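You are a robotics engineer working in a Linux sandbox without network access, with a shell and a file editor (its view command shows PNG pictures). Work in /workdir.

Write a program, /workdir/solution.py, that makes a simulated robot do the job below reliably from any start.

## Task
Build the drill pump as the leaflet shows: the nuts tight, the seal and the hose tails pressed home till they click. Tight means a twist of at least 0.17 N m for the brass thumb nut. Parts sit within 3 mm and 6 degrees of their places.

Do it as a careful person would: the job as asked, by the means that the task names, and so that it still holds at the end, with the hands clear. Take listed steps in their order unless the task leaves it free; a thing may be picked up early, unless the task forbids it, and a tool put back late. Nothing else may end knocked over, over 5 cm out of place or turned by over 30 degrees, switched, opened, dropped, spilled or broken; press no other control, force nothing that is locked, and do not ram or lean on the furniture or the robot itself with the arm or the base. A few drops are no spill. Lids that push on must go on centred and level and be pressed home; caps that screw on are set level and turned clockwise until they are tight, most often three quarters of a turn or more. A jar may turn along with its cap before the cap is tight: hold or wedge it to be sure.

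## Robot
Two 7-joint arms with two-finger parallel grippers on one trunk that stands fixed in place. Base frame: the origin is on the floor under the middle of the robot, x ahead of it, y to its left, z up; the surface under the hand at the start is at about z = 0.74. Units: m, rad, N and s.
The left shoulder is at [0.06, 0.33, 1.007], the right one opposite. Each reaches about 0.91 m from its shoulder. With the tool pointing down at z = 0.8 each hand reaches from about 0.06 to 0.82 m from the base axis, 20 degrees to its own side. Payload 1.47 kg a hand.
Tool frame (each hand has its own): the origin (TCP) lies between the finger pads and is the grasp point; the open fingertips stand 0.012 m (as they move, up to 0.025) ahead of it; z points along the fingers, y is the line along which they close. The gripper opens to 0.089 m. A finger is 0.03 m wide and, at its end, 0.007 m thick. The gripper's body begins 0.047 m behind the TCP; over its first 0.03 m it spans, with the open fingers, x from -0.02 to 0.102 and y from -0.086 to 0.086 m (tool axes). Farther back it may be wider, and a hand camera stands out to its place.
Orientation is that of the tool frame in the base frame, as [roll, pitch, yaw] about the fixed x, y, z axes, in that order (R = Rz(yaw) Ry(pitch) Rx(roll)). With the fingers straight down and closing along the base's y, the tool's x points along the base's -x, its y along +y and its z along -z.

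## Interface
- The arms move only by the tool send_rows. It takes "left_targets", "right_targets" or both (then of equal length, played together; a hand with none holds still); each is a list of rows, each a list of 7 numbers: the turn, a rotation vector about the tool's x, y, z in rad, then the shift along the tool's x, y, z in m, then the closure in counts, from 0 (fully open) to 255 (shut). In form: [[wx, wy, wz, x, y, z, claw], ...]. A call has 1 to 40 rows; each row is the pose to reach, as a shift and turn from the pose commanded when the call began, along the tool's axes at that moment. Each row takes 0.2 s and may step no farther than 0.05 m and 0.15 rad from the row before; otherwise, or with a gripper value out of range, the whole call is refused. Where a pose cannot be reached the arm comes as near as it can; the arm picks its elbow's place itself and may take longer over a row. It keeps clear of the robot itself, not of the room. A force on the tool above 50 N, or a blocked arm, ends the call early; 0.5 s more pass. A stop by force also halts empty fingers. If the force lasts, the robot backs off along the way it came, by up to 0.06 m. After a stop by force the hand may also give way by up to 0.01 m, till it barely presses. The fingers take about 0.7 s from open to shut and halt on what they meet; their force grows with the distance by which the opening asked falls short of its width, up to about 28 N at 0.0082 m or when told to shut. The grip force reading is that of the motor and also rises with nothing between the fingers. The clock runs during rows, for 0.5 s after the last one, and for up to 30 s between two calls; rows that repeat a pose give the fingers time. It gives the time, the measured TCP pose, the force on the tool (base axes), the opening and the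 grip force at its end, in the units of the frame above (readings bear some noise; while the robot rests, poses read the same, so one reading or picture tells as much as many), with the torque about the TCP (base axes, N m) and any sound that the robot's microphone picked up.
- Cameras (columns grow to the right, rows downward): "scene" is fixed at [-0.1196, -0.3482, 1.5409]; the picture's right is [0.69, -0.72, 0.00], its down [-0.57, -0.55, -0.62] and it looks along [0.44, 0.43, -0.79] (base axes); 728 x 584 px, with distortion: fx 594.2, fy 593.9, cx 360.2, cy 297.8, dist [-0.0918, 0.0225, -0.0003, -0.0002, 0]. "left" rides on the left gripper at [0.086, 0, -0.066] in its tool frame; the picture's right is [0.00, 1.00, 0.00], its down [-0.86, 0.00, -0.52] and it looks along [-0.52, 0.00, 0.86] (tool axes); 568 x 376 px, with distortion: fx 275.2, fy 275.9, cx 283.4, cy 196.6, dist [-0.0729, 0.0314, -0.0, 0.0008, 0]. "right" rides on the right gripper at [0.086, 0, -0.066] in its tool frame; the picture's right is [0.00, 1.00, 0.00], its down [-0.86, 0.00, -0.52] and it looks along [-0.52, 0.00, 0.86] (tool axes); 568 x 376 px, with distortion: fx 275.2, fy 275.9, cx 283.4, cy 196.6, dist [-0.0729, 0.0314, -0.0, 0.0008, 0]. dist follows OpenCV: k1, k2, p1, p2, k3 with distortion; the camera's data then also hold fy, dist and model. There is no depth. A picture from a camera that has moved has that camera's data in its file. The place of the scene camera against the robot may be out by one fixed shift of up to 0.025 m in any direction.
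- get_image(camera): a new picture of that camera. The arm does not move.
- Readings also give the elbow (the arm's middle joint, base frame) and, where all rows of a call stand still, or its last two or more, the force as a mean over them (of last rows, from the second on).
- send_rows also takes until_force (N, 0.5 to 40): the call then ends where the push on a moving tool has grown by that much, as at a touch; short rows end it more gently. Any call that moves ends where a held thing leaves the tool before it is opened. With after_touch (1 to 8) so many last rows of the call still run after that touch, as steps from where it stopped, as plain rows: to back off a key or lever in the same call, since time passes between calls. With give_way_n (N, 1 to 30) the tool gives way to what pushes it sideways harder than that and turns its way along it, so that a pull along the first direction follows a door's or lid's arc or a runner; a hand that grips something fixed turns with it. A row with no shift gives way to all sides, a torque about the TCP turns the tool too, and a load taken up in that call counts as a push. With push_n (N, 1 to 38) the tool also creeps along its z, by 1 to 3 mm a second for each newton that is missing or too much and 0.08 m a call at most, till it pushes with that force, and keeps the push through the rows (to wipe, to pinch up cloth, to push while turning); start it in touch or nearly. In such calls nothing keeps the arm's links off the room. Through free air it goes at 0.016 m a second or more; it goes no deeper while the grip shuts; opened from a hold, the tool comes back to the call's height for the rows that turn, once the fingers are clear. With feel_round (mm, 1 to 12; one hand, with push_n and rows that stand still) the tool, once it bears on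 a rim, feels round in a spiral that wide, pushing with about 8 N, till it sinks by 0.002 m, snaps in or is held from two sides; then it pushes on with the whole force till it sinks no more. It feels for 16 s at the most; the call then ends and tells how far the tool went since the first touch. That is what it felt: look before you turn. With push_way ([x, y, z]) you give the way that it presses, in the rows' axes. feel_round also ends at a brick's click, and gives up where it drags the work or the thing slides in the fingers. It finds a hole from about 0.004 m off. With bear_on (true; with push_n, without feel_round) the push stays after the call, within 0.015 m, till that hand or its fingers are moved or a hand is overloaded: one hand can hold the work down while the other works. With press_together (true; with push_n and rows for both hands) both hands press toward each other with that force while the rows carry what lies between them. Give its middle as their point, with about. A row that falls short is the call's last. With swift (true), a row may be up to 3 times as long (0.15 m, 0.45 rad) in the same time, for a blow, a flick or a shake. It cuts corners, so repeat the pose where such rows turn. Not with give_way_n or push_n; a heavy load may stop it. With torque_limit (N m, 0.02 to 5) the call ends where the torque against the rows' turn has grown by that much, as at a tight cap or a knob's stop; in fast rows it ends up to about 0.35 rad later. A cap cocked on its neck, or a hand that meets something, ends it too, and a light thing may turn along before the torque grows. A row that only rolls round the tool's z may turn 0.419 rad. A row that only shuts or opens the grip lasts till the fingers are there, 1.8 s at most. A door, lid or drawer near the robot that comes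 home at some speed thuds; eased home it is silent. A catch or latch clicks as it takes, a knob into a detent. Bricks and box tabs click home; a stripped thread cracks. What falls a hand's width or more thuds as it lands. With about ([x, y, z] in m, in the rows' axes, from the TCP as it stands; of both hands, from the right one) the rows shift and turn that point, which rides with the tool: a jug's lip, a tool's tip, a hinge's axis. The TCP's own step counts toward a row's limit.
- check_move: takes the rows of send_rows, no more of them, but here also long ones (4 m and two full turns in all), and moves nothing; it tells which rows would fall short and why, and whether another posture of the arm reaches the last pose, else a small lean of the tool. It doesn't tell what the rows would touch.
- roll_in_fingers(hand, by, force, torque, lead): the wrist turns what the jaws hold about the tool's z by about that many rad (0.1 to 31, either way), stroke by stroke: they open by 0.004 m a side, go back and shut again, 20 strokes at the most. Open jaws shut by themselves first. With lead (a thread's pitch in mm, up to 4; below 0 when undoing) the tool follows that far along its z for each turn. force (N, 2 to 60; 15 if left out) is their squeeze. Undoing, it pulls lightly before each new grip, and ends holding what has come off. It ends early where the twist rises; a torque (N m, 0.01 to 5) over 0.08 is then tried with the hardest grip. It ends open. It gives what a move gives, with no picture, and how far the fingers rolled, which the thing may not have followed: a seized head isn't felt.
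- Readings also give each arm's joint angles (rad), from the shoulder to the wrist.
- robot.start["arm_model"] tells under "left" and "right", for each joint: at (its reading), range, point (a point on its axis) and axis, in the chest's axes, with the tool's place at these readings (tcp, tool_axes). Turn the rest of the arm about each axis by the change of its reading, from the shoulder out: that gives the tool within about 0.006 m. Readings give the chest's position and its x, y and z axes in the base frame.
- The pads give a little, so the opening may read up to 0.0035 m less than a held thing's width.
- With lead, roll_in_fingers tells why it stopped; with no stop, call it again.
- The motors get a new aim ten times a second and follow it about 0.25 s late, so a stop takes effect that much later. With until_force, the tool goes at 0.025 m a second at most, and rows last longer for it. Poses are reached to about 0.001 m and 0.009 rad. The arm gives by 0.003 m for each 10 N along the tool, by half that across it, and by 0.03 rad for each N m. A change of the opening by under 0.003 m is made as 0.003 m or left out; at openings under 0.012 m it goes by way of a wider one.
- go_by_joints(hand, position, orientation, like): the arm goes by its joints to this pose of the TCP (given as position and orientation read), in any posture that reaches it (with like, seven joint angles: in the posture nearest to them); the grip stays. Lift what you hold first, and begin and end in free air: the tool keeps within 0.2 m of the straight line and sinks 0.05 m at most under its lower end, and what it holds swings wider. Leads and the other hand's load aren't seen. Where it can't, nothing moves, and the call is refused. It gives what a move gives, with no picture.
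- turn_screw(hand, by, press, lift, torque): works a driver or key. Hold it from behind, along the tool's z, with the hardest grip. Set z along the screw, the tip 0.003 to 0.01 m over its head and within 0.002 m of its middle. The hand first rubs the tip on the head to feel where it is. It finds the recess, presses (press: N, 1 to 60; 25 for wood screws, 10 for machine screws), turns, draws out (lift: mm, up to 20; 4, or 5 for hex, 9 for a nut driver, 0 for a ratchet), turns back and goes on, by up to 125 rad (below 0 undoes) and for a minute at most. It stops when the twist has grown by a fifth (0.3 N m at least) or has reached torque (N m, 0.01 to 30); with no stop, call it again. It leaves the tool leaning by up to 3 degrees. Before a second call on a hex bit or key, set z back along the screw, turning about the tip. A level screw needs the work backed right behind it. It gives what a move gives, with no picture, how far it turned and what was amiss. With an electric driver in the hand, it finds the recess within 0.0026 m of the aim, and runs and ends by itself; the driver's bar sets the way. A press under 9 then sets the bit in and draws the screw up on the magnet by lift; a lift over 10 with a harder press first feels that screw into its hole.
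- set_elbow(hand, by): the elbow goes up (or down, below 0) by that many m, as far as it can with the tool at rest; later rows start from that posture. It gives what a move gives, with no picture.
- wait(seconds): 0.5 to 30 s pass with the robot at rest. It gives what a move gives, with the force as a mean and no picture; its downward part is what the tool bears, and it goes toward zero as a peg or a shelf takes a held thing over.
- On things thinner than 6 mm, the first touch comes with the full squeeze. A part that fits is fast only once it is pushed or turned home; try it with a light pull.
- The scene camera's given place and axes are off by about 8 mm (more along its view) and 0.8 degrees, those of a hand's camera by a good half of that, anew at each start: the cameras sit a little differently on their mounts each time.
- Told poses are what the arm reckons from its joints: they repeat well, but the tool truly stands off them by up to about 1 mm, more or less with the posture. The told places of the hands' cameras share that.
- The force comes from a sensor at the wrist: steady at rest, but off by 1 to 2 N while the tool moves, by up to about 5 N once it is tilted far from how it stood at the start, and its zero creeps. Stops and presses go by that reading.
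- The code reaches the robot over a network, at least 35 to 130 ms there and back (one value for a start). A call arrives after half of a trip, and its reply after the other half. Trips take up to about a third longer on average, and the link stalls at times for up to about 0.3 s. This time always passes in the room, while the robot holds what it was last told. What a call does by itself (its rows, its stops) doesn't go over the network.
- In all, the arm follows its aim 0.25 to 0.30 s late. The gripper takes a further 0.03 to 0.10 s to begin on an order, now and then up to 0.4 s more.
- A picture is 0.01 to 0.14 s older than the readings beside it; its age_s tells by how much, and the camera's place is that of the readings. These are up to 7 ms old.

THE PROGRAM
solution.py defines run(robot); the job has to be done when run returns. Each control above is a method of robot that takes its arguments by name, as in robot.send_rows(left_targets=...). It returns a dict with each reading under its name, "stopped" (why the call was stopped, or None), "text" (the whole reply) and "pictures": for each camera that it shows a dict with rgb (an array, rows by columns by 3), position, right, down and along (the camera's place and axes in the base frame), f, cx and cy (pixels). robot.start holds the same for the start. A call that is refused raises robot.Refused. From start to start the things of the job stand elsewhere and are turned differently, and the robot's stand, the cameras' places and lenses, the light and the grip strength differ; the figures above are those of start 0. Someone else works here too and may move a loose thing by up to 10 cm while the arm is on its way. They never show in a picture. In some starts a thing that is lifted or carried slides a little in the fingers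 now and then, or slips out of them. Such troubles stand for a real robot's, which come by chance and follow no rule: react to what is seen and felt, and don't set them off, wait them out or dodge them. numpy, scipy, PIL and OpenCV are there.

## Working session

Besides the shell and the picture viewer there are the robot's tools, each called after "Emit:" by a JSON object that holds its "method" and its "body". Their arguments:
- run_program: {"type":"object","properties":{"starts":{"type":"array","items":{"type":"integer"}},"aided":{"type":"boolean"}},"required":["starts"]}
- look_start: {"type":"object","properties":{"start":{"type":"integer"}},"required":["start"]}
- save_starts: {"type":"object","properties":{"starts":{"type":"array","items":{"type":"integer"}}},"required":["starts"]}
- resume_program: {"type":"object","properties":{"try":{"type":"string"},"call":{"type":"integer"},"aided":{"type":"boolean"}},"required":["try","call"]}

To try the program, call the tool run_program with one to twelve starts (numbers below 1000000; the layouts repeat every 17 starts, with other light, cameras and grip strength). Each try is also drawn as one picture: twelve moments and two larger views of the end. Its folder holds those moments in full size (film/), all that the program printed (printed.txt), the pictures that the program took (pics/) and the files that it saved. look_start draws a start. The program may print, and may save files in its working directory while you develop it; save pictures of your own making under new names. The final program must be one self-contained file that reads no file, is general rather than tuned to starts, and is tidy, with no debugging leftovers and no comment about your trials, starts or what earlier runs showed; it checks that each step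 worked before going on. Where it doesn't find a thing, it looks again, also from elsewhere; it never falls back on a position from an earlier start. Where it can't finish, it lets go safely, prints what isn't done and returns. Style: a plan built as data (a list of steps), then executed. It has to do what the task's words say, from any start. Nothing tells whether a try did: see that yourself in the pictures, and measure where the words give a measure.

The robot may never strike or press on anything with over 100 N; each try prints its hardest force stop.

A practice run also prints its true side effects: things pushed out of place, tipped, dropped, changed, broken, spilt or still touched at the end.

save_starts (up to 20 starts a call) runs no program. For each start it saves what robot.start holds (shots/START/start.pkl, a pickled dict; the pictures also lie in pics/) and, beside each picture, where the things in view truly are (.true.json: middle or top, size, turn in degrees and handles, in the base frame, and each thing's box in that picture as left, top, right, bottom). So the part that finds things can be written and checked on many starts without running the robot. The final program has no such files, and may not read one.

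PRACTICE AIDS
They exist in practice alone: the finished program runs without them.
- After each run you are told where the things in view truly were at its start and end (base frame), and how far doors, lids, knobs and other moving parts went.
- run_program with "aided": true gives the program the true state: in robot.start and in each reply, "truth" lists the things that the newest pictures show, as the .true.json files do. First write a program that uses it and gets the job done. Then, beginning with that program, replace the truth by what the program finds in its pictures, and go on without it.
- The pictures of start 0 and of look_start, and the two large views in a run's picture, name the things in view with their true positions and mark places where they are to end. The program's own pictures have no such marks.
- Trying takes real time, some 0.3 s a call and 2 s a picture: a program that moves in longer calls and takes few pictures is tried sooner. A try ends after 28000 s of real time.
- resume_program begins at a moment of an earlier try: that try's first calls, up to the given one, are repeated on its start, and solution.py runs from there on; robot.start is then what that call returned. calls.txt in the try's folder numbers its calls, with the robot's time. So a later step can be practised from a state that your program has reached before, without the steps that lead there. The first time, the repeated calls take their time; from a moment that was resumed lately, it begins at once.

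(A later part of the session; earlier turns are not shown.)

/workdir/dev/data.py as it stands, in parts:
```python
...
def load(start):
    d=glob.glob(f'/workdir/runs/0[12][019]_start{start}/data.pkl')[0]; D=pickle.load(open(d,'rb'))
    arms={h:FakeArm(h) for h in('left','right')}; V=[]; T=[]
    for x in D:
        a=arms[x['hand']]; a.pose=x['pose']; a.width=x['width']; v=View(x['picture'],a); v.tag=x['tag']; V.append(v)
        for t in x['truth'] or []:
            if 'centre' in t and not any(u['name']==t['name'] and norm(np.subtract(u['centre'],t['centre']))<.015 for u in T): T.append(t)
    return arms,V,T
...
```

```bash
cd /workdir && cat src/50_scene.py; ls runs/042_start124 runs/042_start124/film
```

```text
# ---------------------------------------------------------------- the scene

SURE, PLAUSIBLE = 0.55, 0.35        # merits of a fit


class Relief:
    """The height of whatever stands on the table, seen from straight above."""

    CORNER, SIZE = np.array([-100, -700]), np.array([1000, 1400])

    def __init__(self, things, table):
        self.hulls = sorted((placed(thing.pose, hull) for thing in things for hull in thing.shape.hulls),
                            key=lambda hull: hull[:, 2].max())
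        self.table, self.maps = table, {}

    def heights(self, points, margin):
        """The greatest height within the margin of each point."""
        if margin not in self.maps:
            self.maps[margin] = np.full(self.SIZE[::-1], self.table, np.float32)
            for hull in self.hulls:
                outline = cv2.convexHull(np.rint(hull[:, :2] - self.CORNER).astype(np.int32))
                cv2.fillConvexPoly(self.maps[margin], outline, hull[:, 2].max())
                cv2.polylines(self.maps[margin], [outline], True, hull[:, 2].max(), max(1, 2 * margin))
        cells = np.clip(points[..., :2] - self.CORNER + 0.5, 0, self.SIZE - 1).astype(int)
        return self.maps[margin][cells[..., 1], cells[..., 0]]

    def lack(self, poses, points, margin):
        """How far each pose has to rise for its points to be over everything within the margin."""
        if poses.ndim > 2 and len(poses) > 200:
            return np.concatenate([self.lack(half, points, margin) for half in np.array_split(poses, 2)])
        points = placed(poses, points)
        return (self.heights(points, margin) - points[..., 2]).max(-1)


def upright(thing, pose):
    """The pose without its tilt; the thing's middle stays."""
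    return about(Thing(thing.shape, pose).middle, frame(rotation_by(swing(pose[:3, 2], Z)))) @ pose


def volume(middle, x_span, y_span, heights, step):
    """A grid of points about a middle: heights, rows, columns."""
    axes = heights, np.arange(-y_span, y_span + 1, step), np.arange(-x_span, x_span + 1, step)
    return middle + np.stack(np.meshgrid(*axes, indexing="ij")[::-1], -1)


class Scene:
    """Where the board, the pump body and the parts are thought to be."""

    def __init__(self, arms):
        self.arms = arms
        self.shoulders = [Thing(SHOULDER, shift(*arm.chain.shoulder)) for arm in arms]
        self.board = self.body = self.surroundings = None
        self.loose, self.fitted = [], []
        self.rotor_turn = 0.0           # degrees, in the body
        self.leaflets = leaflets(272, 0.36)

    @property
    def level(self):
        return self.board.pose[2, 3]

    def things(self, but=None):
        things = [self.board, self.body, self.surroundings] + self.loose + self.fitted
        return [thing for thing in things if thing is not but]

    def relief(self, but=None):
        return Relief(self.things(but) + self.shoulders + [Thing(self.leaflets, self.board.pose)], self.level + TABLE)

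    def showing(self, views, thing, others=None):
        """The nearest few views that have a thing in sight."""
        points = placed(thing.pose, thing.shape.corners[::5])
        views = [view for view in views if view.shows(points, others or self.things(but=thing)).mean() > 0.3]
        return sorted(views, key=lambda view: norm(view.pose[:3, 3] - thing.middle))[:4]

    def find_body(self, views, level):
        """Searches the table for the pump body; gives its pose or None."""
        grid = volume((500, 0, level), 300, 350, [20], 5)
        for x, y, _ in islice(likely_places(BODY_KIND, views, [], grid), 8):
            poses = [shift(x, y, level) @ pose for pose in BODY_KIND.lies]
            pose, merit = search(BODY_KIND, views[:3], self.fitted, poses, lattice(36, 3), slack(10, 10, 1, 10))
            if merit > 0.45:
                return upright(Thing(BODY, pose), shift(z=level - pose[2, 3]) @ pose)
        return None

    def set_up(self, body_pose):
        """Starts from the body and the board that it stands on."""
        self.body, self.board = Part(BODY_KIND, body_pose), Thing(BOARD, body_pose @ shift(-35))
        self.surroundings = Thing(SURROUNDINGS, self.board.pose)

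    def calibrate(self, views):
        """Fits the body, the board and the cameras' mounts together; tells whether that worked."""
        pair = [self.body, self.board]
        fit(pair, views, pair, (24, 20, 16, 12, 10, 8, 6, 4, 3, 2, 1.5, 1.5), slack(20, 5, 1, 5), cameras=self.arms)
        if min(agreement(thing, views, pair) for thing in pair) < 0.45:
            return False
        level = (self.body.pose[2, 3] + self.board.pose[2, 3]) / 2
        for thing in pair:
            thing.pose = upright(thing, shift(z=level - thing.pose[2, 3]) @ thing.pose)
        self.surroundings.pose = self.board.pose
        points = placed(self.board.pose, volume(0, 150, 270, [0], 15).reshape(-1, 3))
        for arm in self.arms:
            colours = [view.at(view.image, view.pixels(points[view.shows(points, pair)]))
                       for view in views if view.arm is arm]
            arm.white_balance = BOARD_COLOUR / np.median(np.vstack(colours), 0)
        return True

    def fit_board(self, view):
        fit([self.board], [view], self.things(), (4, 3, 2, 1.5), slack(1, 0.01, 0.01, 0.1))

    def move_body(self, pose):
        change = pose @ inv(self.body.pose)
        for part in [self.body] + self.fitted:
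            part.pose = change @ part.pose

    def slot_of(self, part, pose):
        """The slot of the rack in which a vane of this pose stands, or None."""
        return next((slot for slot in self.board.pose @ RACK if part.kind is VANE_KIND
                     and norm(slot[:3, 3] - pose[:3, 3]) < 5 and angle_between(pose[:3, 2], Z) < 12), None)

    def supports(self):
        return Relief([self.board, self.body] + self.fitted, self.level + TABLE)

    def settled(self, part):
        """The part's pose without the slight tilt or the slight gap to its support that a fit leaves."""
        kind, pose = part.kind, part.pose
        if kind is VANE_KIND and pose[2, 2] < -0.5:
            pose = pose @ kind.alikes[-1]
        for axis in pose[:3, :3].T if kind is VANE_KIND else [pose[:3, 2]]:
            if abs(axis[2]) > np.cos(3.2 / max(18, part.shape.radius)):
                pose = about(part.middle, frame(rotation_by(swing(axis, np.sign(axis[2]) * Z)))) @ pose
        slot = self.slot_of(part, pose)
        if slot is not None:
            return kind.nearest_alike(slot, pose)
        floors = np.r_[self.level + np.array([TABLE, 0, RAILS]), self.supports().heights(part.middle, 0)]
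        gap = min(floors - placed(pose, part.shape.corners)[:, 2].min(), key=abs)
        return shift(z=gap * (abs(gap) < 4)) @ pose

    def confirm(self, part, views, held=(), least=PLAUSIBLE):
        """Fits a part anew near its pose; tells whether it is still there."""
        start = self.settled(part)
        tilt = 0.1 if abs(start[2, :3]).max() > 0.9999 else 3
        pose, part.merit = start, 0.0
        for span, spins in ((2, range(-1, 2)), (8, range(-9, 10, 3))):
            poses = [about(part.middle, turn(Z, spin)) @ start for spin in spins]
            if part.merit < 0.62:
                found = search(part.kind, views, self.things(but=part) + list(held), poses, lattice(span, 1),
                               slack(3, 0.5, tilt, 3))
                pose, part.merit = max((pose, part.merit), found, key=lambda result: result[1])
        if part.merit < least:
            return False
        if part is self.body:
            self.move_body(pose)
        else:
            part.pose = self.settled(Part(part.kind, pose))
        return True

    def fit_rotor(self, views, held=()):
        """Measures how far the rotor has turned in the body."""
        rotor, seat = self.fitted[0], self.body.pose @ ROTOR_SEAT
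        poses = [seat @ turn(Z, self.rotor_turn + spin) for spin in range(-42, 43, 3)]
        pose, _ = search(ROTOR_KIND, views, self.things(but=rotor) + list(held), poses, lattice(1, 1),
                         slack(1, 0.1, 0.1, 3))
        self.rotor_turn = np.degrees(rotation_vector(inv(seat) @ pose)[2])
        rotor.pose = seat @ turn(Z, self.rotor_turn)

    def fitted_at(self, kind, seat):
        return next((part for part in self.fitted
                     if part.kind is kind and norm(part.pose[:2, 3] - seat[:2, 3]) < 8), None)

    def check_seat(self, kind, seat, views):
        """Notes whether the pictures show a part down in its seat, and gives it if so."""
        self.fitted = [part for part in self.fitted if part is not self.fitted_at(kind, seat)]
        part = Part(kind, seat)
        if kind is VANE_KIND:       # down in its slot it has a grey top, and does not hide the rotor round it
            lines = ((-6, 0, 7, 0), (-12.3, -3, -12.3, 3), (-6, 6.5, 5, 6.5), (-6, -6.5, 5, -6.5))
            top, behind, *flanks = (placed(seat, stretch((*ends[:2], 24), (*ends[2:], 24))[:, :3]) for ends in lines)
            votes = [view.share(grey, top) > 0.5 > max(view.share(grey, line[view.shows(line, self.things())])
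                                                       for line in (behind, *flanks))
                     for view in views if view.shows(np.vstack([top, behind]), self.things()).all()]
            is_seated = sum(votes) > 0.4 * len(votes)
        else:
            heights = np.arange(-THREAD - 1 if kind is NUT_KIND else -2, kind.entry + 8)
            views = self.showing(views, part) or views[:1]
            pose, merit = search(kind, views, self.things(), [seat], lattice(0, 1, heights), slack(0.4, 2, 2, 1))
            height, core = pose[2, 3] - seat[2, 3], placed(pose, kind.shape.core)
            hue = max(view.share(kind.colour, core[view.shows(core, self.things())]) for view in views)
            is_seated = merit > 0.25 and hue > 0.15 and height < 2.8 and angle_between(pose[:3, 2], Z) < 5
            if kind is COVER_KIND:      # its outline is that of the gasket, which it has to hide
                is_seated &= max(view.share(red, placed(shift(z=-1.5) @ seat, GASKET.core)) for view in views) < 0.1
            part.pose = shift(z=height if height < -1.5 and kind is NUT_KIND else 0) @ seat
        if is_seated:
            self.loose = [other for other in self.loose if self.is_new(other, [part])]
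            self.fitted.append(part)
        return part if is_seated else None

    def missing(self, kind):
        return kind.count - sum(part.kind is kind for part in self.loose + self.fitted)

    @staticmethod
    def is_new(part, known):
        return all(norm(part.middle - other.middle) > 10 for other in known)

    def neighbours(self, part):
        """The loose parts that leave a finger no room beside a part."""
        return [other for other in self.loose if other is not part
                and norm(other.middle - part.middle) < other.shape.radius + part.shape.radius + 20]

    def is_covered(self, part):
        """Whether a part would lie under a loose one, as a shadow does."""
        core = placed(part.pose, part.shape.core)
        return any(other.hides(part.middle + 500 * Z, core, 1).mean() > 0.2 for other in self.loose)

    def locate(self, kind, spot, views, others, span):
        """The best fit of a part about a spot, however it lies and on whatever."""
        supports = self.supports()
        heights = supports.heights(spot + lattice(span + 8, 4), 0)
        floors = np.arange(min(heights.min(), self.level), heights.max() + 2, 4)
        part = Part(kind, shift(*spot[:2], np.median(heights)))
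        views = self.showing(views, part, others)
        if views:
            poses = [shift(*spot[:2], floors.mean()) @ pose for pose in kind.lies]
            part.pose, part.merit = search(kind, views, others, poses, lattice(span, 2, floors - floors.mean()),
                                           slack(10, 5, 15, 15))
        if kind.folds != ROUND and part.merit > 0.2:
            poses = [part.pose @ turn(Z, spin) for spin in range(0, 360 // kind.folds, 5)]
            part.pose, part.merit = search(kind, views, others, poses, lattice(2, 1), slack(5, 5, 10, 5))
        part.pose = self.settled(part)
        return part

    def tell_side(self, seal, view, former):
        """Turns a seal's pose over if need be: its outline fits either way up, but only its flat face is even."""
        others, facing = self.things(but=seal), unit(view.pose[:3, 3] - seal.middle) @ seal.pose[:3, 2]
        spokes = placed(seal.pose, np.array([(*polar(radius, bearing), 13 * (facing > 0)) for bearing, radius
                                             in product(range(0, 360, 15), np.linspace(10, 15.6, 8))]))
        light = view.at(view.image, view.pixels(spokes)).mean(1).reshape(-1, 8) + 8
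        light = light[view.shows(spokes, others).reshape(-1, 8).all(1)]
        if abs(facing) > 0.35 and len(light) > 8:
            is_over = (np.mean(light.max(1) > 1.7 * light.min(1)) > 0.3) == (facing > 0)
        else:
            is_over = seal.pose[:3, 2] @ former[:3, 2] < 0
        if is_over:
            over = seal.pose @ about(SEAL.middle, turn(X, 180))
            pose, _ = search(SEAL_KIND, [view], others, [over], lattice(3, 1), slack(3, 1, 5, 3))
            seal.pose = SEAL_KIND.nearest_alike(self.settled(Part(SEAL_KIND, pose)), former)

    def look_closely(self, part, view, doubt_tilt=False):
        """Fits a loose part to a picture from near by; tells whether it is there, or close to there."""
        former = part.pose
        is_there = self.confirm(part, [view], least=0.15 if part.kind is VANE_KIND else PLAUSIBLE)
        if (doubt_tilt or part.merit < SURE) and self.slot_of(part, part.pose) is None:
            other = self.locate(part.kind, part.middle, [view], self.things(but=part), 24)
            known = set(self.loose + self.fitted) - {part}
            if other.merit > max(PLAUSIBLE, part.merit + 0.05) and self.is_new(other, known):
                part.pose, part.merit, is_there = part.kind.nearest_alike(other.pose, part.pose), other.merit, True
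        if is_there and part.kind is SEAL_KIND:
            self.tell_side(part, view, former)
        return is_there

    def find(self, kind, views, tries):
        """Searches for the parts of a kind that are not accounted for.

        On the pump, and among the leaflets' pictures of the parts, a fit has to be better to count.
        """
        missing = self.missing(kind)
        alike = [part for part in self.loose + self.fitted if part.kind.colour is kind.colour]
        regions = [(self.body, volume(0, 54, 54, [45, 60], 3), [], tries // 6 * bool(self.fitted), SURE - 0.05),
                   (self.board, volume((40, 0, 0), 240, 330, [-5, 8, 30, 55], 3), alike, tries, PLAUSIBLE),
                   (self.board, volume((310, 0, 0), 45, 330, [0], 3), alike, tries // 2, SURE - 0.07)]
        found = {}
        for base, region, left_out, count, least in regions:
            for spot in islice(likely_places(kind, views, left_out, placed(base.pose, region)), count * (missing > 0)):
                if sum(part.merit > SURE for part in found) >= missing:
                    break
                part = self.locate(kind, spot, views, self.things(), max(12, 0.65 * kind.shape.radius))
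                part.merit -= 0.1 * (len(self.showing(views, part)) < 2)        # one picture is easily fitted
                if part.merit > least and self.is_new(part, [*found, *alike]) and not self.is_covered(part):
                    found[part] = part.merit - least / 2
        self.loose += sorted(found, key=found.get, reverse=True)[:missing]

    def find_in_slot(self, vane, views, is_in_rack):
        """Looks for a vane that sticks out of a slot of the rack or the rotor, upright or cocked."""
        near, lowest = self.showing(views, vane), vane.middle[2] - 2
        if near and self.missing(VANE_KIND) and self.is_new(vane, self.loose):
            poses = [vane.pose @ about(VANE.middle, turn(Y, tilt)) for tilt in range(-90, 90, 12)]
            if is_in_rack:
                self.confirm(vane, near)
            if vane.merit < SURE:
                pose, merit = search(VANE_KIND, near, self.things(), poses, lattice(6, 1.5, range(0, 9, 2)),
                                     slack(3, 3, 8, 2))
                if merit > max(SURE - 0.1, vane.merit + 0.05):
                    vane.pose, vane.merit = pose, merit
            if vane.merit > PLAUSIBLE and (is_in_rack or vane.middle[2] > lowest):
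                self.loose.append(vane)

    def find_pump(self, views):
        """Brings the body's pose up to date, and sets new views right by it and the board."""
        near = self.showing(views, self.body)
        if near and not self.confirm(self.body, near):
            pose = self.find_body(near, self.level)
            if pose is not None:
                self.move_body(pose)
        for view in views:
            fit([self.body, self.board], [view], self.things(), (5, 4, 3, 2, 1.5), slack(*[1e-4] * 4),
                cameras=[view], camera_doubt=slack(0.7, 0.7, 0.1, 0.1))

    def take_stock(self, views, tries):
        """Brings the loose parts up to date."""
        for part in list(self.loose):
            near = self.showing(views, part)
            if near and not (part.merit > SURE and self.confirm(part, near)):
                self.loose.remove(part)
        for slot in self.board.pose @ RACK:
            self.find_in_slot(Part(VANE_KIND, slot), views, is_in_rack=True)
        for seat in self.fitted[0].pose @ inv(ROTOR_SEAT) @ VANE_SEATS if self.fitted else ():
            if not self.fitted_at(VANE_KIND, seat):
                self.find_in_slot(Part(VANE_KIND, shift(z=15) @ seat), views, is_in_rack=False)
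        for kind in KINDS:
            self.find(kind, views, tries)
        for part in self.loose:     # the leaflets stand behind even a part that has rolled far
            x, _, z = placed(inv(self.board.pose) @ part.pose, part.shape.corners).T
            if x.max() > 265:
                self.leaflets = leaflets(max(272, (x - 0.7 * (z - TABLE)).max() + 3), 0.7)
runs/042_start124:
calls.txt
film
film.png
log.txt
pics
printed.txt
solution.py
views.pkl

runs/042_start124/film:
00_0s.png
01_44s.png
02_105s.png
03_171s.png
04_242s.png
05_361s.png
06_455s.png
07_623s.png
08_883s.png
09_1138s.png
10_1331s.png
11_1488s.png
```

View /workdir/runs/042_start124/film.png

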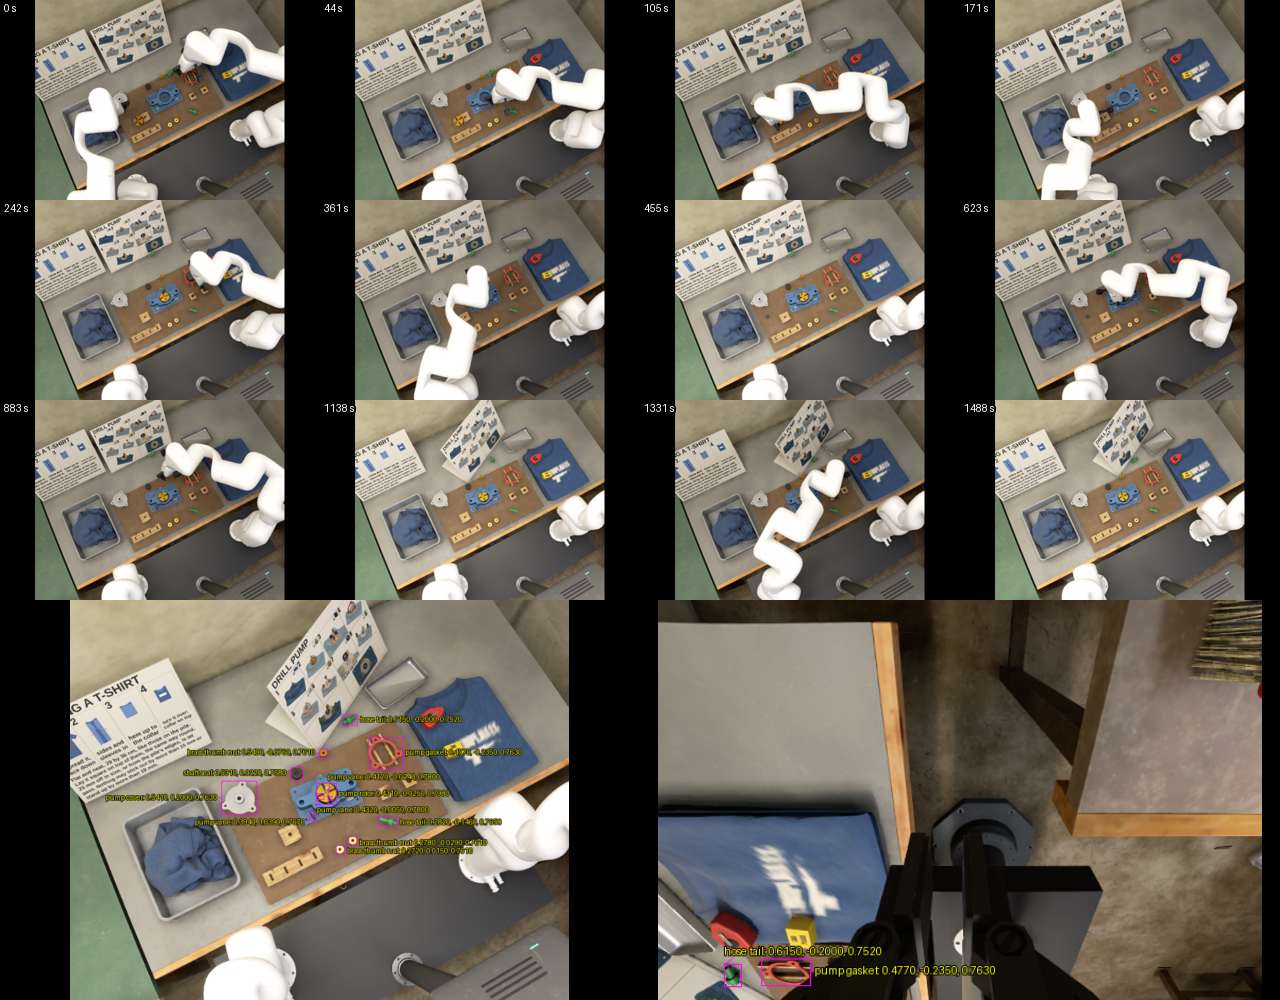

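```bash
cd /workdir && M=n python dev/rv.py 042_start124 82 83 84 85 87 88 && python - <<'E'
import pickle
L=pickle.load(open('/workdir/runs/042_start124/views.pkl','rb'))
for k in (82,92,100,150,175):
    x=L[k]; print(k,x['hand'],[(t['name'],t.get('centre'),t.get('tilt'),t.get('yaw')) for t in x['truth'] if 'vane' in t['name'] or 'body' in t['name']], [(n,p[:3,3].round().tolist()) for n,p in x['loose'] if n=='vane'])
E
```

```text
82 right [('pump vane', [0.432, -0.005, 0.78], 0, -93.0), ('pump vane', [0.412, -0.024, 0.78], 0, -1.0), ('pump vane', [0.45, -0.025, 0.78], 0, -4.0), ('pump vane', [0.394, 0.039, 0.767], 90, -174.0), ('pump body', [0.432, -0.025, 0.784], 0, -95.0)] []
92 left [('pump vane', [0.432, -0.005, 0.78], 0, -93.0), ('pump vane', [0.412, -0.024, 0.78], 0, -1.0), ('pump vane', [0.45, -0.025, 0.78], 0, -4.0), ('pump vane', [0.394, 0.039, 0.767], 90, -174.0), ('pump body', [0.432, -0.025, 0.784], 0, -95.0)] []
100 right [('pump vane', [0.432, -0.005, 0.78], 0, -93.0), ('pump vane', [0.412, -0.024, 0.78], 0, -1.0), ('pump vane', [0.45, -0.025, 0.78], 0, -4.0), ('pump vane', [0.394, 0.039, 0.767], 90, -174.0), ('pump body', [0.432, -0.025, 0.784], 0, -95.0)] []
150 right [('pump vane', [0.432, -0.005, 0.78], 0, -93.0), ('pump vane', [0.412, -0.024, 0.78], 0, -1.0), ('pump vane', [0.45, -0.025, 0.78], 0, -4.0), ('pump vane', [0.394, 0.039, 0.767], 90, -174.0), ('pump body', [0.432, -0.025, 0.784], 0, -95.0)] []
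175 right [('pump vane', [0.432, -0.005, 0.78], 0, -93.0), ('pump vane', [0.412, -0.024, 0.78], 0, -1.0), ('pump vane', [0.45, -0.025, 0.78], 0, -4.0), ('pump vane', [0.394, 0.039, 0.767], 90, -174.0)] [('vane', [681.0, -301.0, 742.0])]
```

View /workdir/v/a.png

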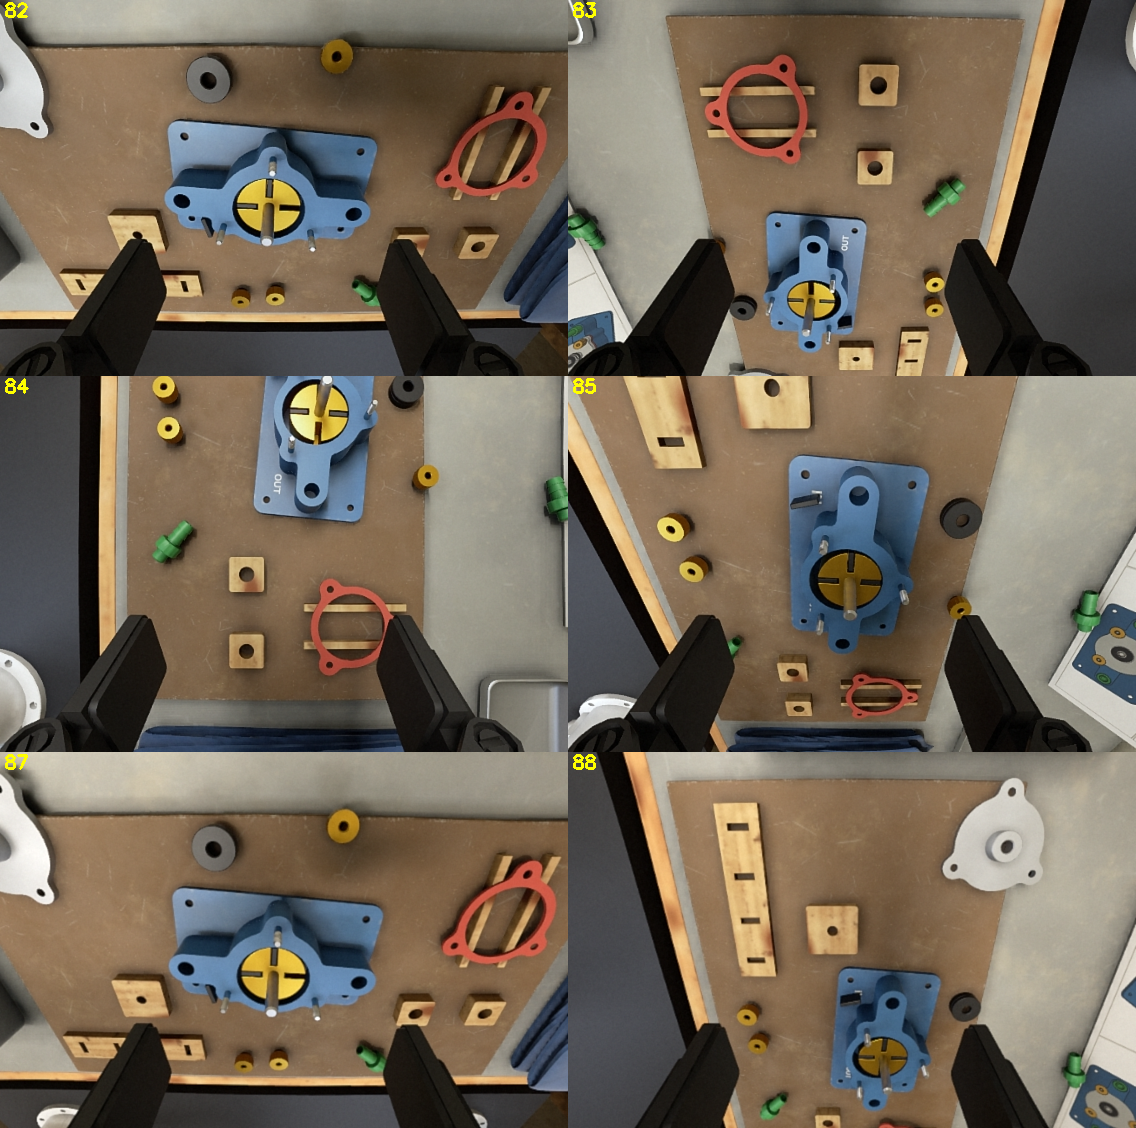

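```bash
cd /workdir && cat src/20_vision.py
```

```text
# ---------------------------------------------------------------- pictures

class View:
    """A picture of a hand's camera, taken at rest."""

    def __init__(self, picture, arm):
        self.arm, self.picture = arm, picture
        axes = squared_up([picture["right"], picture["down"], picture["along"]]).T
        self.told = frame(axes, 1000 * np.array(picture["position"]))
        self.image = cv2.GaussianBlur(picture["rgb"].astype(np.float32), (0, 0), 0.6)
        self.fingers = Thing(fingers(round(arm.width)), arm.pose)
        self.mount = np.eye(4)          # what the arm was off by in this posture
        self.clear = self.beside([self.fingers])

    @property
    def pose(self):
        return self.told @ self.arm.mount @ self.mount

    def lens(self, local):
        """Pixels of points given in the camera's frame."""
        picture = self.picture
        k1, k2, p1, p2, k3 = picture["dist"]
        x, y = np.clip(local[:, :2] / np.maximum(local[:, 2:], 1), -1.5, 1.5).T
        r = x * x + y * y
        gain = 1 + r * (k1 + r * (k2 + r * k3))
        return np.stack([picture["f"] * (x * gain + 2 * p1 * x * y + p2 * (r + 2 * x * x)) + picture["cx"],
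                         picture["fy"] * (y * gain + p1 * (r + 2 * y * y) + 2 * p2 * x * y) + picture["cy"]], 1)

    def pixels(self, points):
        return self.lens(placed(inv(self.pose), points))

    def at(self, image, pixels):
        """An image's values at the pixels; those outside it read its border."""
        return image[np.clip(np.rint(pixels[..., 1]).astype(int), 0, image.shape[0] - 1),
                     np.clip(np.rint(pixels[..., 0]).astype(int), 0, image.shape[1] - 1)]

    def beside(self, things):
        """An image that is true away from the things and from the picture's border."""
        mask = np.zeros(self.image.shape[:2], np.uint8)
        mask[2:-2, 2:-2] = 1
        for thing in things:
            for hull in thing.shape.hulls:
                cv2.fillConvexPoly(mask, cv2.convexHull(self.pixels(placed(thing.pose, hull)).astype(np.int32)), 0)
        return cv2.erode(mask, np.ones((7, 7), np.uint8)) > 0

    def shows(self, points, others=()):
        """Whether each point is in the picture, with neither the fingers nor other things in front of it."""
        shown = self.at(self.clear, self.pixels(points))
        for thing in others:
            shown[shown] = ~thing.hides(self.pose[:3, 3], points[shown], -0.4)
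        return shown

    def coloured(self, colour):
        """An image of how well each pixel has a colour (0 to 1)."""
        return colour(*np.moveaxis(self.image * self.arm.white_balance.astype(np.float32) + 4, 2, 0))

    def share(self, colour, points):
        """How well the picture has a colour at the points."""
        return self.at(self.coloured(colour), self.pixels(points)).sum() / max(1, len(points))

    @cached_property
    def grain(self):
        """An image of complex numbers: the edges' strength (up to 1) at twice the angle of their normal."""
        slope = cv2.Sobel(self.image, -1, 1, 0) / 8 + 1j * cv2.Sobel(self.image, -1, 0, 1) / 8
        return ndimage.gaussian_filter(np.sum(slope ** 2, 2) / (np.sum(abs(slope) ** 2, 2) + 60), 1.0)

    def outline(self, thing, others):
        """A thing's edge points that should show here: in its frame, as pixels, and the edges' normals."""
        eye = (inv(thing.pose) @ self.pose)[:3, 3]
        edges = thing.shape.outline(eye)
        edges = edges[~thing.shape.hides(eye, edges[:, :3], -0.3)]
        edges = edges[self.shows(placed(thing.pose, edges[:, :3]), others)]
        pixels = self.pixels(placed(thing.pose, edges[:, :3]))
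        along = unit(self.pixels(placed(thing.pose, edges[:, :3] + 0.1 * edges[:, 3:])) - pixels)
        return edges[:, :3], pixels, along[:, ::-1] * (-1, 1)

    def nearest_edges(self, pixels, normals, reach):
        """How far along each normal the likeliest edge lies, and how clear it is (0 to 1)."""
        if not len(pixels):
            return np.zeros(0), np.zeros(0)
        steps = np.arange(-reach - 1, reach + 1.01, 0.5)
        spots = pixels[:, None] + steps[:, None] * normals[:, None]
        aside = (normals[:, ::-1] * (-1, 1))[:, None]
        profile = sum(cv2.remap(self.image, (spots + k * aside).astype(np.float32), None, cv2.INTER_CUBIC)
                      for k in (-1, 0, 1)) / 3
        slope, steps = norm(profile[:, 2:] - profile[:, :-2], axis=2), steps[2:-2]
        before, here, after = slope[:, :-2], slope[:, 1:-1], slope[:, 2:]
        peaks = here * ((here >= before) & (here >= after))
        best = np.arange(len(pixels)), np.argmax(np.sqrt(peaks) * np.exp(-0.5 * (steps / reach) ** 2), 1)
        bend = np.minimum(before[best] - 2 * here[best] + after[best], -1e-6)
        offsets = steps[best[1]] + 0.25 * np.clip((before[best] - after[best]) / bend, -2, 2)
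        return offsets, np.clip(peaks[best] / 6 - 0.5, 0, 1)


def moved_by(thing, step, axes):
    """The thing's pose after a shift and a turn about its middle, both given along the axes."""
    middle = thing.middle
    return frame(rotation_by(axes @ step[3:]), middle + axes @ step[:3]) @ shift(*-middle) @ thing.pose


def slack(level=20.0, upward=20.0, tilt=30.0, spin=30.0):
    """How far a fit may doubt a pose: shifts in mm and turns in degrees."""
    return np.r_[level, level, upward, np.radians([tilt, tilt, spin])]


def fit(things, views, others, reaches, doubt, axes=np.eye(3), cameras=(), camera_doubt=slack(6, 6, 1, 1)):
    """Moves the things, and the mounts of some arms or views, until the outlines lie on the pictures' edges."""
    doubt = np.r_[np.tile(doubt, len(things)), np.tile(camera_doubt, len(cameras))]
    total = np.zeros(len(doubt))
    for reach in reaches:
        slopes, offsets, clarity = [], [], []
        for (k, thing), view in product(enumerate(things), views):
            points, pixels, normals = view.outline(thing, [t for t in others if t is not thing])
            found = view.nearest_edges(pixels, normals, reach)
            points = placed(thing.pose, points)
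            local = placed(inv(view.pose), points)
            by_local = np.stack([np.sum((view.lens(local + 0.1 * axis) - pixels) * normals, 1) / 0.1
                                 for axis in np.eye(3)], 1)
            by_base = by_local @ view.pose[:3, :3].T
            rows = np.zeros((len(points), len(total) // 6, 6))
            rows[:, k] = np.hstack([by_base @ axes, np.cross(points - thing.middle, by_base) @ axes])
            for place, camera in enumerate(cameras, len(things)):
                if camera in (view, view.arm):
                    rows[:, place] = -np.hstack([by_local, np.cross(local, by_local)])
            slopes.append(rows.reshape(len(points), len(total)))
            offsets.append(found[0])
            clarity.append(found[1])
        slopes, offsets, clarity = map(np.concatenate, (slopes, offsets, clarity))
        step = np.zeros(len(total))
        for scale in np.array([4, 2, 1, 1, 1]) * max(0.3, reach / 6):
            weighted = slopes.T * clarity / (1 + ((offsets - slopes @ step) / scale) ** 2)
            step = np.linalg.solve(weighted @ slopes + np.diag(doubt ** -2), weighted @ offsets - total / doubt ** 2)
        total += step
        for thing, own in zip(things, step.reshape(-1, 6)):
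            thing.pose = moved_by(thing, own, axes)
        for camera, own in zip(cameras, step.reshape(-1, 6)[len(things):]):
            camera.mount = camera.mount @ frame(rotation_by(own[3:]), own[:3])


def agreement(thing, views, others):
    """The share of a thing's outline that the pictures bear out; lines that run one way only count for half."""
    ways = np.array(polar(1.0, np.arange(0, 180, 22.5)))
    borne = count = 0
    for view in views:
        _, pixels, normals = view.outline(thing, [t for t in others if t is not thing])
        offsets, clarity = view.nearest_edges(pixels, normals, 1.5)
        weights = (normals @ ways) ** 4
        shares = clarity / (1 + (offsets / 0.8) ** 4) @ weights / (weights.sum(0) + 0.5)
        borne, count = borne + len(pixels) * (shares.mean() + shares.min()) / 2, count + len(pixels)
    return borne / (count + 10)


def ramp(value, low, high):
    return np.clip((value - low) / (high - low), 0, 1)


def blue(r, g, b):
    return ramp(b / r, 1.02, 1.25)


def green(r, g, b):
    return ramp(g / np.maximum(r, b), 1.1, 1.3)


def red(r, g, b):
    return ramp(r / g, 1.5, 1.9) * ramp(b / g, 0.55, 0.75)


def brass(r, g, b):
    return np.maximum(ramp(b / g, 0.62, 0.42), ramp(g, 190, 230) * ramp(b / g, 0.95, 0.85)) * ramp(r / g, 0.8, 0.9)


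def dark(r, g, b):
    return np.maximum(ramp(b / r, 0.75, 0.9) * ramp(g, 125, 85), ramp(g, 55, 35)) * ramp(b / r, 1.5, 1.3)


def grey(r, g, b):
    return ramp(b / r, 0.5, 0.7) * ramp(b, 12, 24) * ramp(g, 205, 175)


def pale(r, g, b):
    return ramp(b / r, 0.85, 0.97) * ramp(b / r, 1.3, 1.15) * ramp(g, 120, 190)


BOARD_COLOUR = np.array([135.0, 105.0, 85.0])


def attitudes(tilts, spins=(0,)):
    """Ways for a thing to lie: every tilt towards all sides, with every spin about its own axis."""
    found = []
    for tilt in tilts:
        bearings = np.linspace(0, 360, 1 + int(22 * np.sin(np.radians(tilt))), endpoint=False)
        found += [turn(Z, bearing) @ turn(Y, tilt) @ turn(Z, spin) for bearing in bearings for spin in spins]
    return found


def likely_places(kind, views, alike, grid):
    """The points of a grid (heights, rows, columns) that show the kind's colour, those in a patch of its size first."""
    points = grid.reshape(-1, 3)
    votes, count = 0, 0.5
    for view in views:
        shown = view.shows(points)
        votes = votes + shown * view.at(view.coloured(kind.colour) * view.beside(alike), view.pixels(points))
        count = count + shown
    share = (votes / count).reshape(grid.shape[:3])
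    cells = kind.shape.radius / norm(grid[0, 0, 1] - grid[0, 0, 0])
    inner, outer = (ndimage.gaussian_filter(share, (0, size, size), mode="nearest").ravel()
                    for size in (cells / 2.5, cells))
    patch = np.where(inner > 0.05, inner - 1.3 * outer, -1)
    while patch.max() > -1:
        place = points[patch.argmax()]
        patch[norm(points[:, :2] - place[:2], axis=1) < 1.1 * kind.shape.radius] = -1
        yield place


def resting(shape, attitude):
    """The pose of a shape that lies so on the plane z = 0, its middle over the origin."""
    corners, middle = placed(attitude, shape.corners), placed(attitude, shape.middle[None])[0]
    return shift(-middle[0], -middle[1], -corners[:, 2].min()) @ attitude


def lattice(span, step, heights=(0,)):
    steps = np.arange(-span, span + step / 2, step)
    return np.array(list(product(steps, steps, heights)))


def search(kind, views, others, poses, moves, doubt, axes=np.eye(3)):
    """Tries each pose with each move and fits the likeliest few; gives the best pose and its merit (0 to 1)."""
    middle = Thing(kind.shape, poses[0]).middle
    core = kind.shape.core[::1 + len(kind.shape.core) // 30]
    cues = [(view, cv2.blur(view.coloured(kind.colour), (3, 3)),
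             view.pixels(middle + moves)[:, None] - view.pixels(middle[None])) for view in views]
    guesses = []
    for pose in poses:
        score = np.zeros(len(moves))
        for view, colour, slides in cues:
            _, pixels, normals = view.outline(Thing(kind.shape, pose), [])
            every = slice(None, None, 1 + len(pixels) // 120)
            wanted = (normals[every, 0] - 1j * normals[every, 1]) ** 2
            score += (view.at(view.grain, pixels[every] + slides) @ wanted).real / (len(wanted) + 10)
            score += 0.4 * view.at(colour, view.pixels(placed(pose, core)) + slides).mean(1)
        guesses.append((score.max(), shift(*moves[score.argmax()]) @ pose))
    best, merit = None, -1.0
    for rank, (_, pose) in enumerate(sorted(guesses, key=lambda guess: -guess[0])[:20]):
        if rank > 3 and not 0.3 < merit < 0.62:         # clearly there, or clearly not
            break
        thing = Thing(kind.shape, pose)
        fit([thing], views, others, (4, 3, 2, 1.5), doubt, axes)
        points = placed(thing.pose, core)
        hue = np.concatenate([view.at(colour, view.pixels(points[view.shows(points, others)]))
                              for view, colour, _ in cues])
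        own = agreement(thing, views, others) * min(1, 0.4 + hue.sum() / (len(hue) + 1))
        if own > merit:
            best, merit = thing.pose, own
    return best, merit
```

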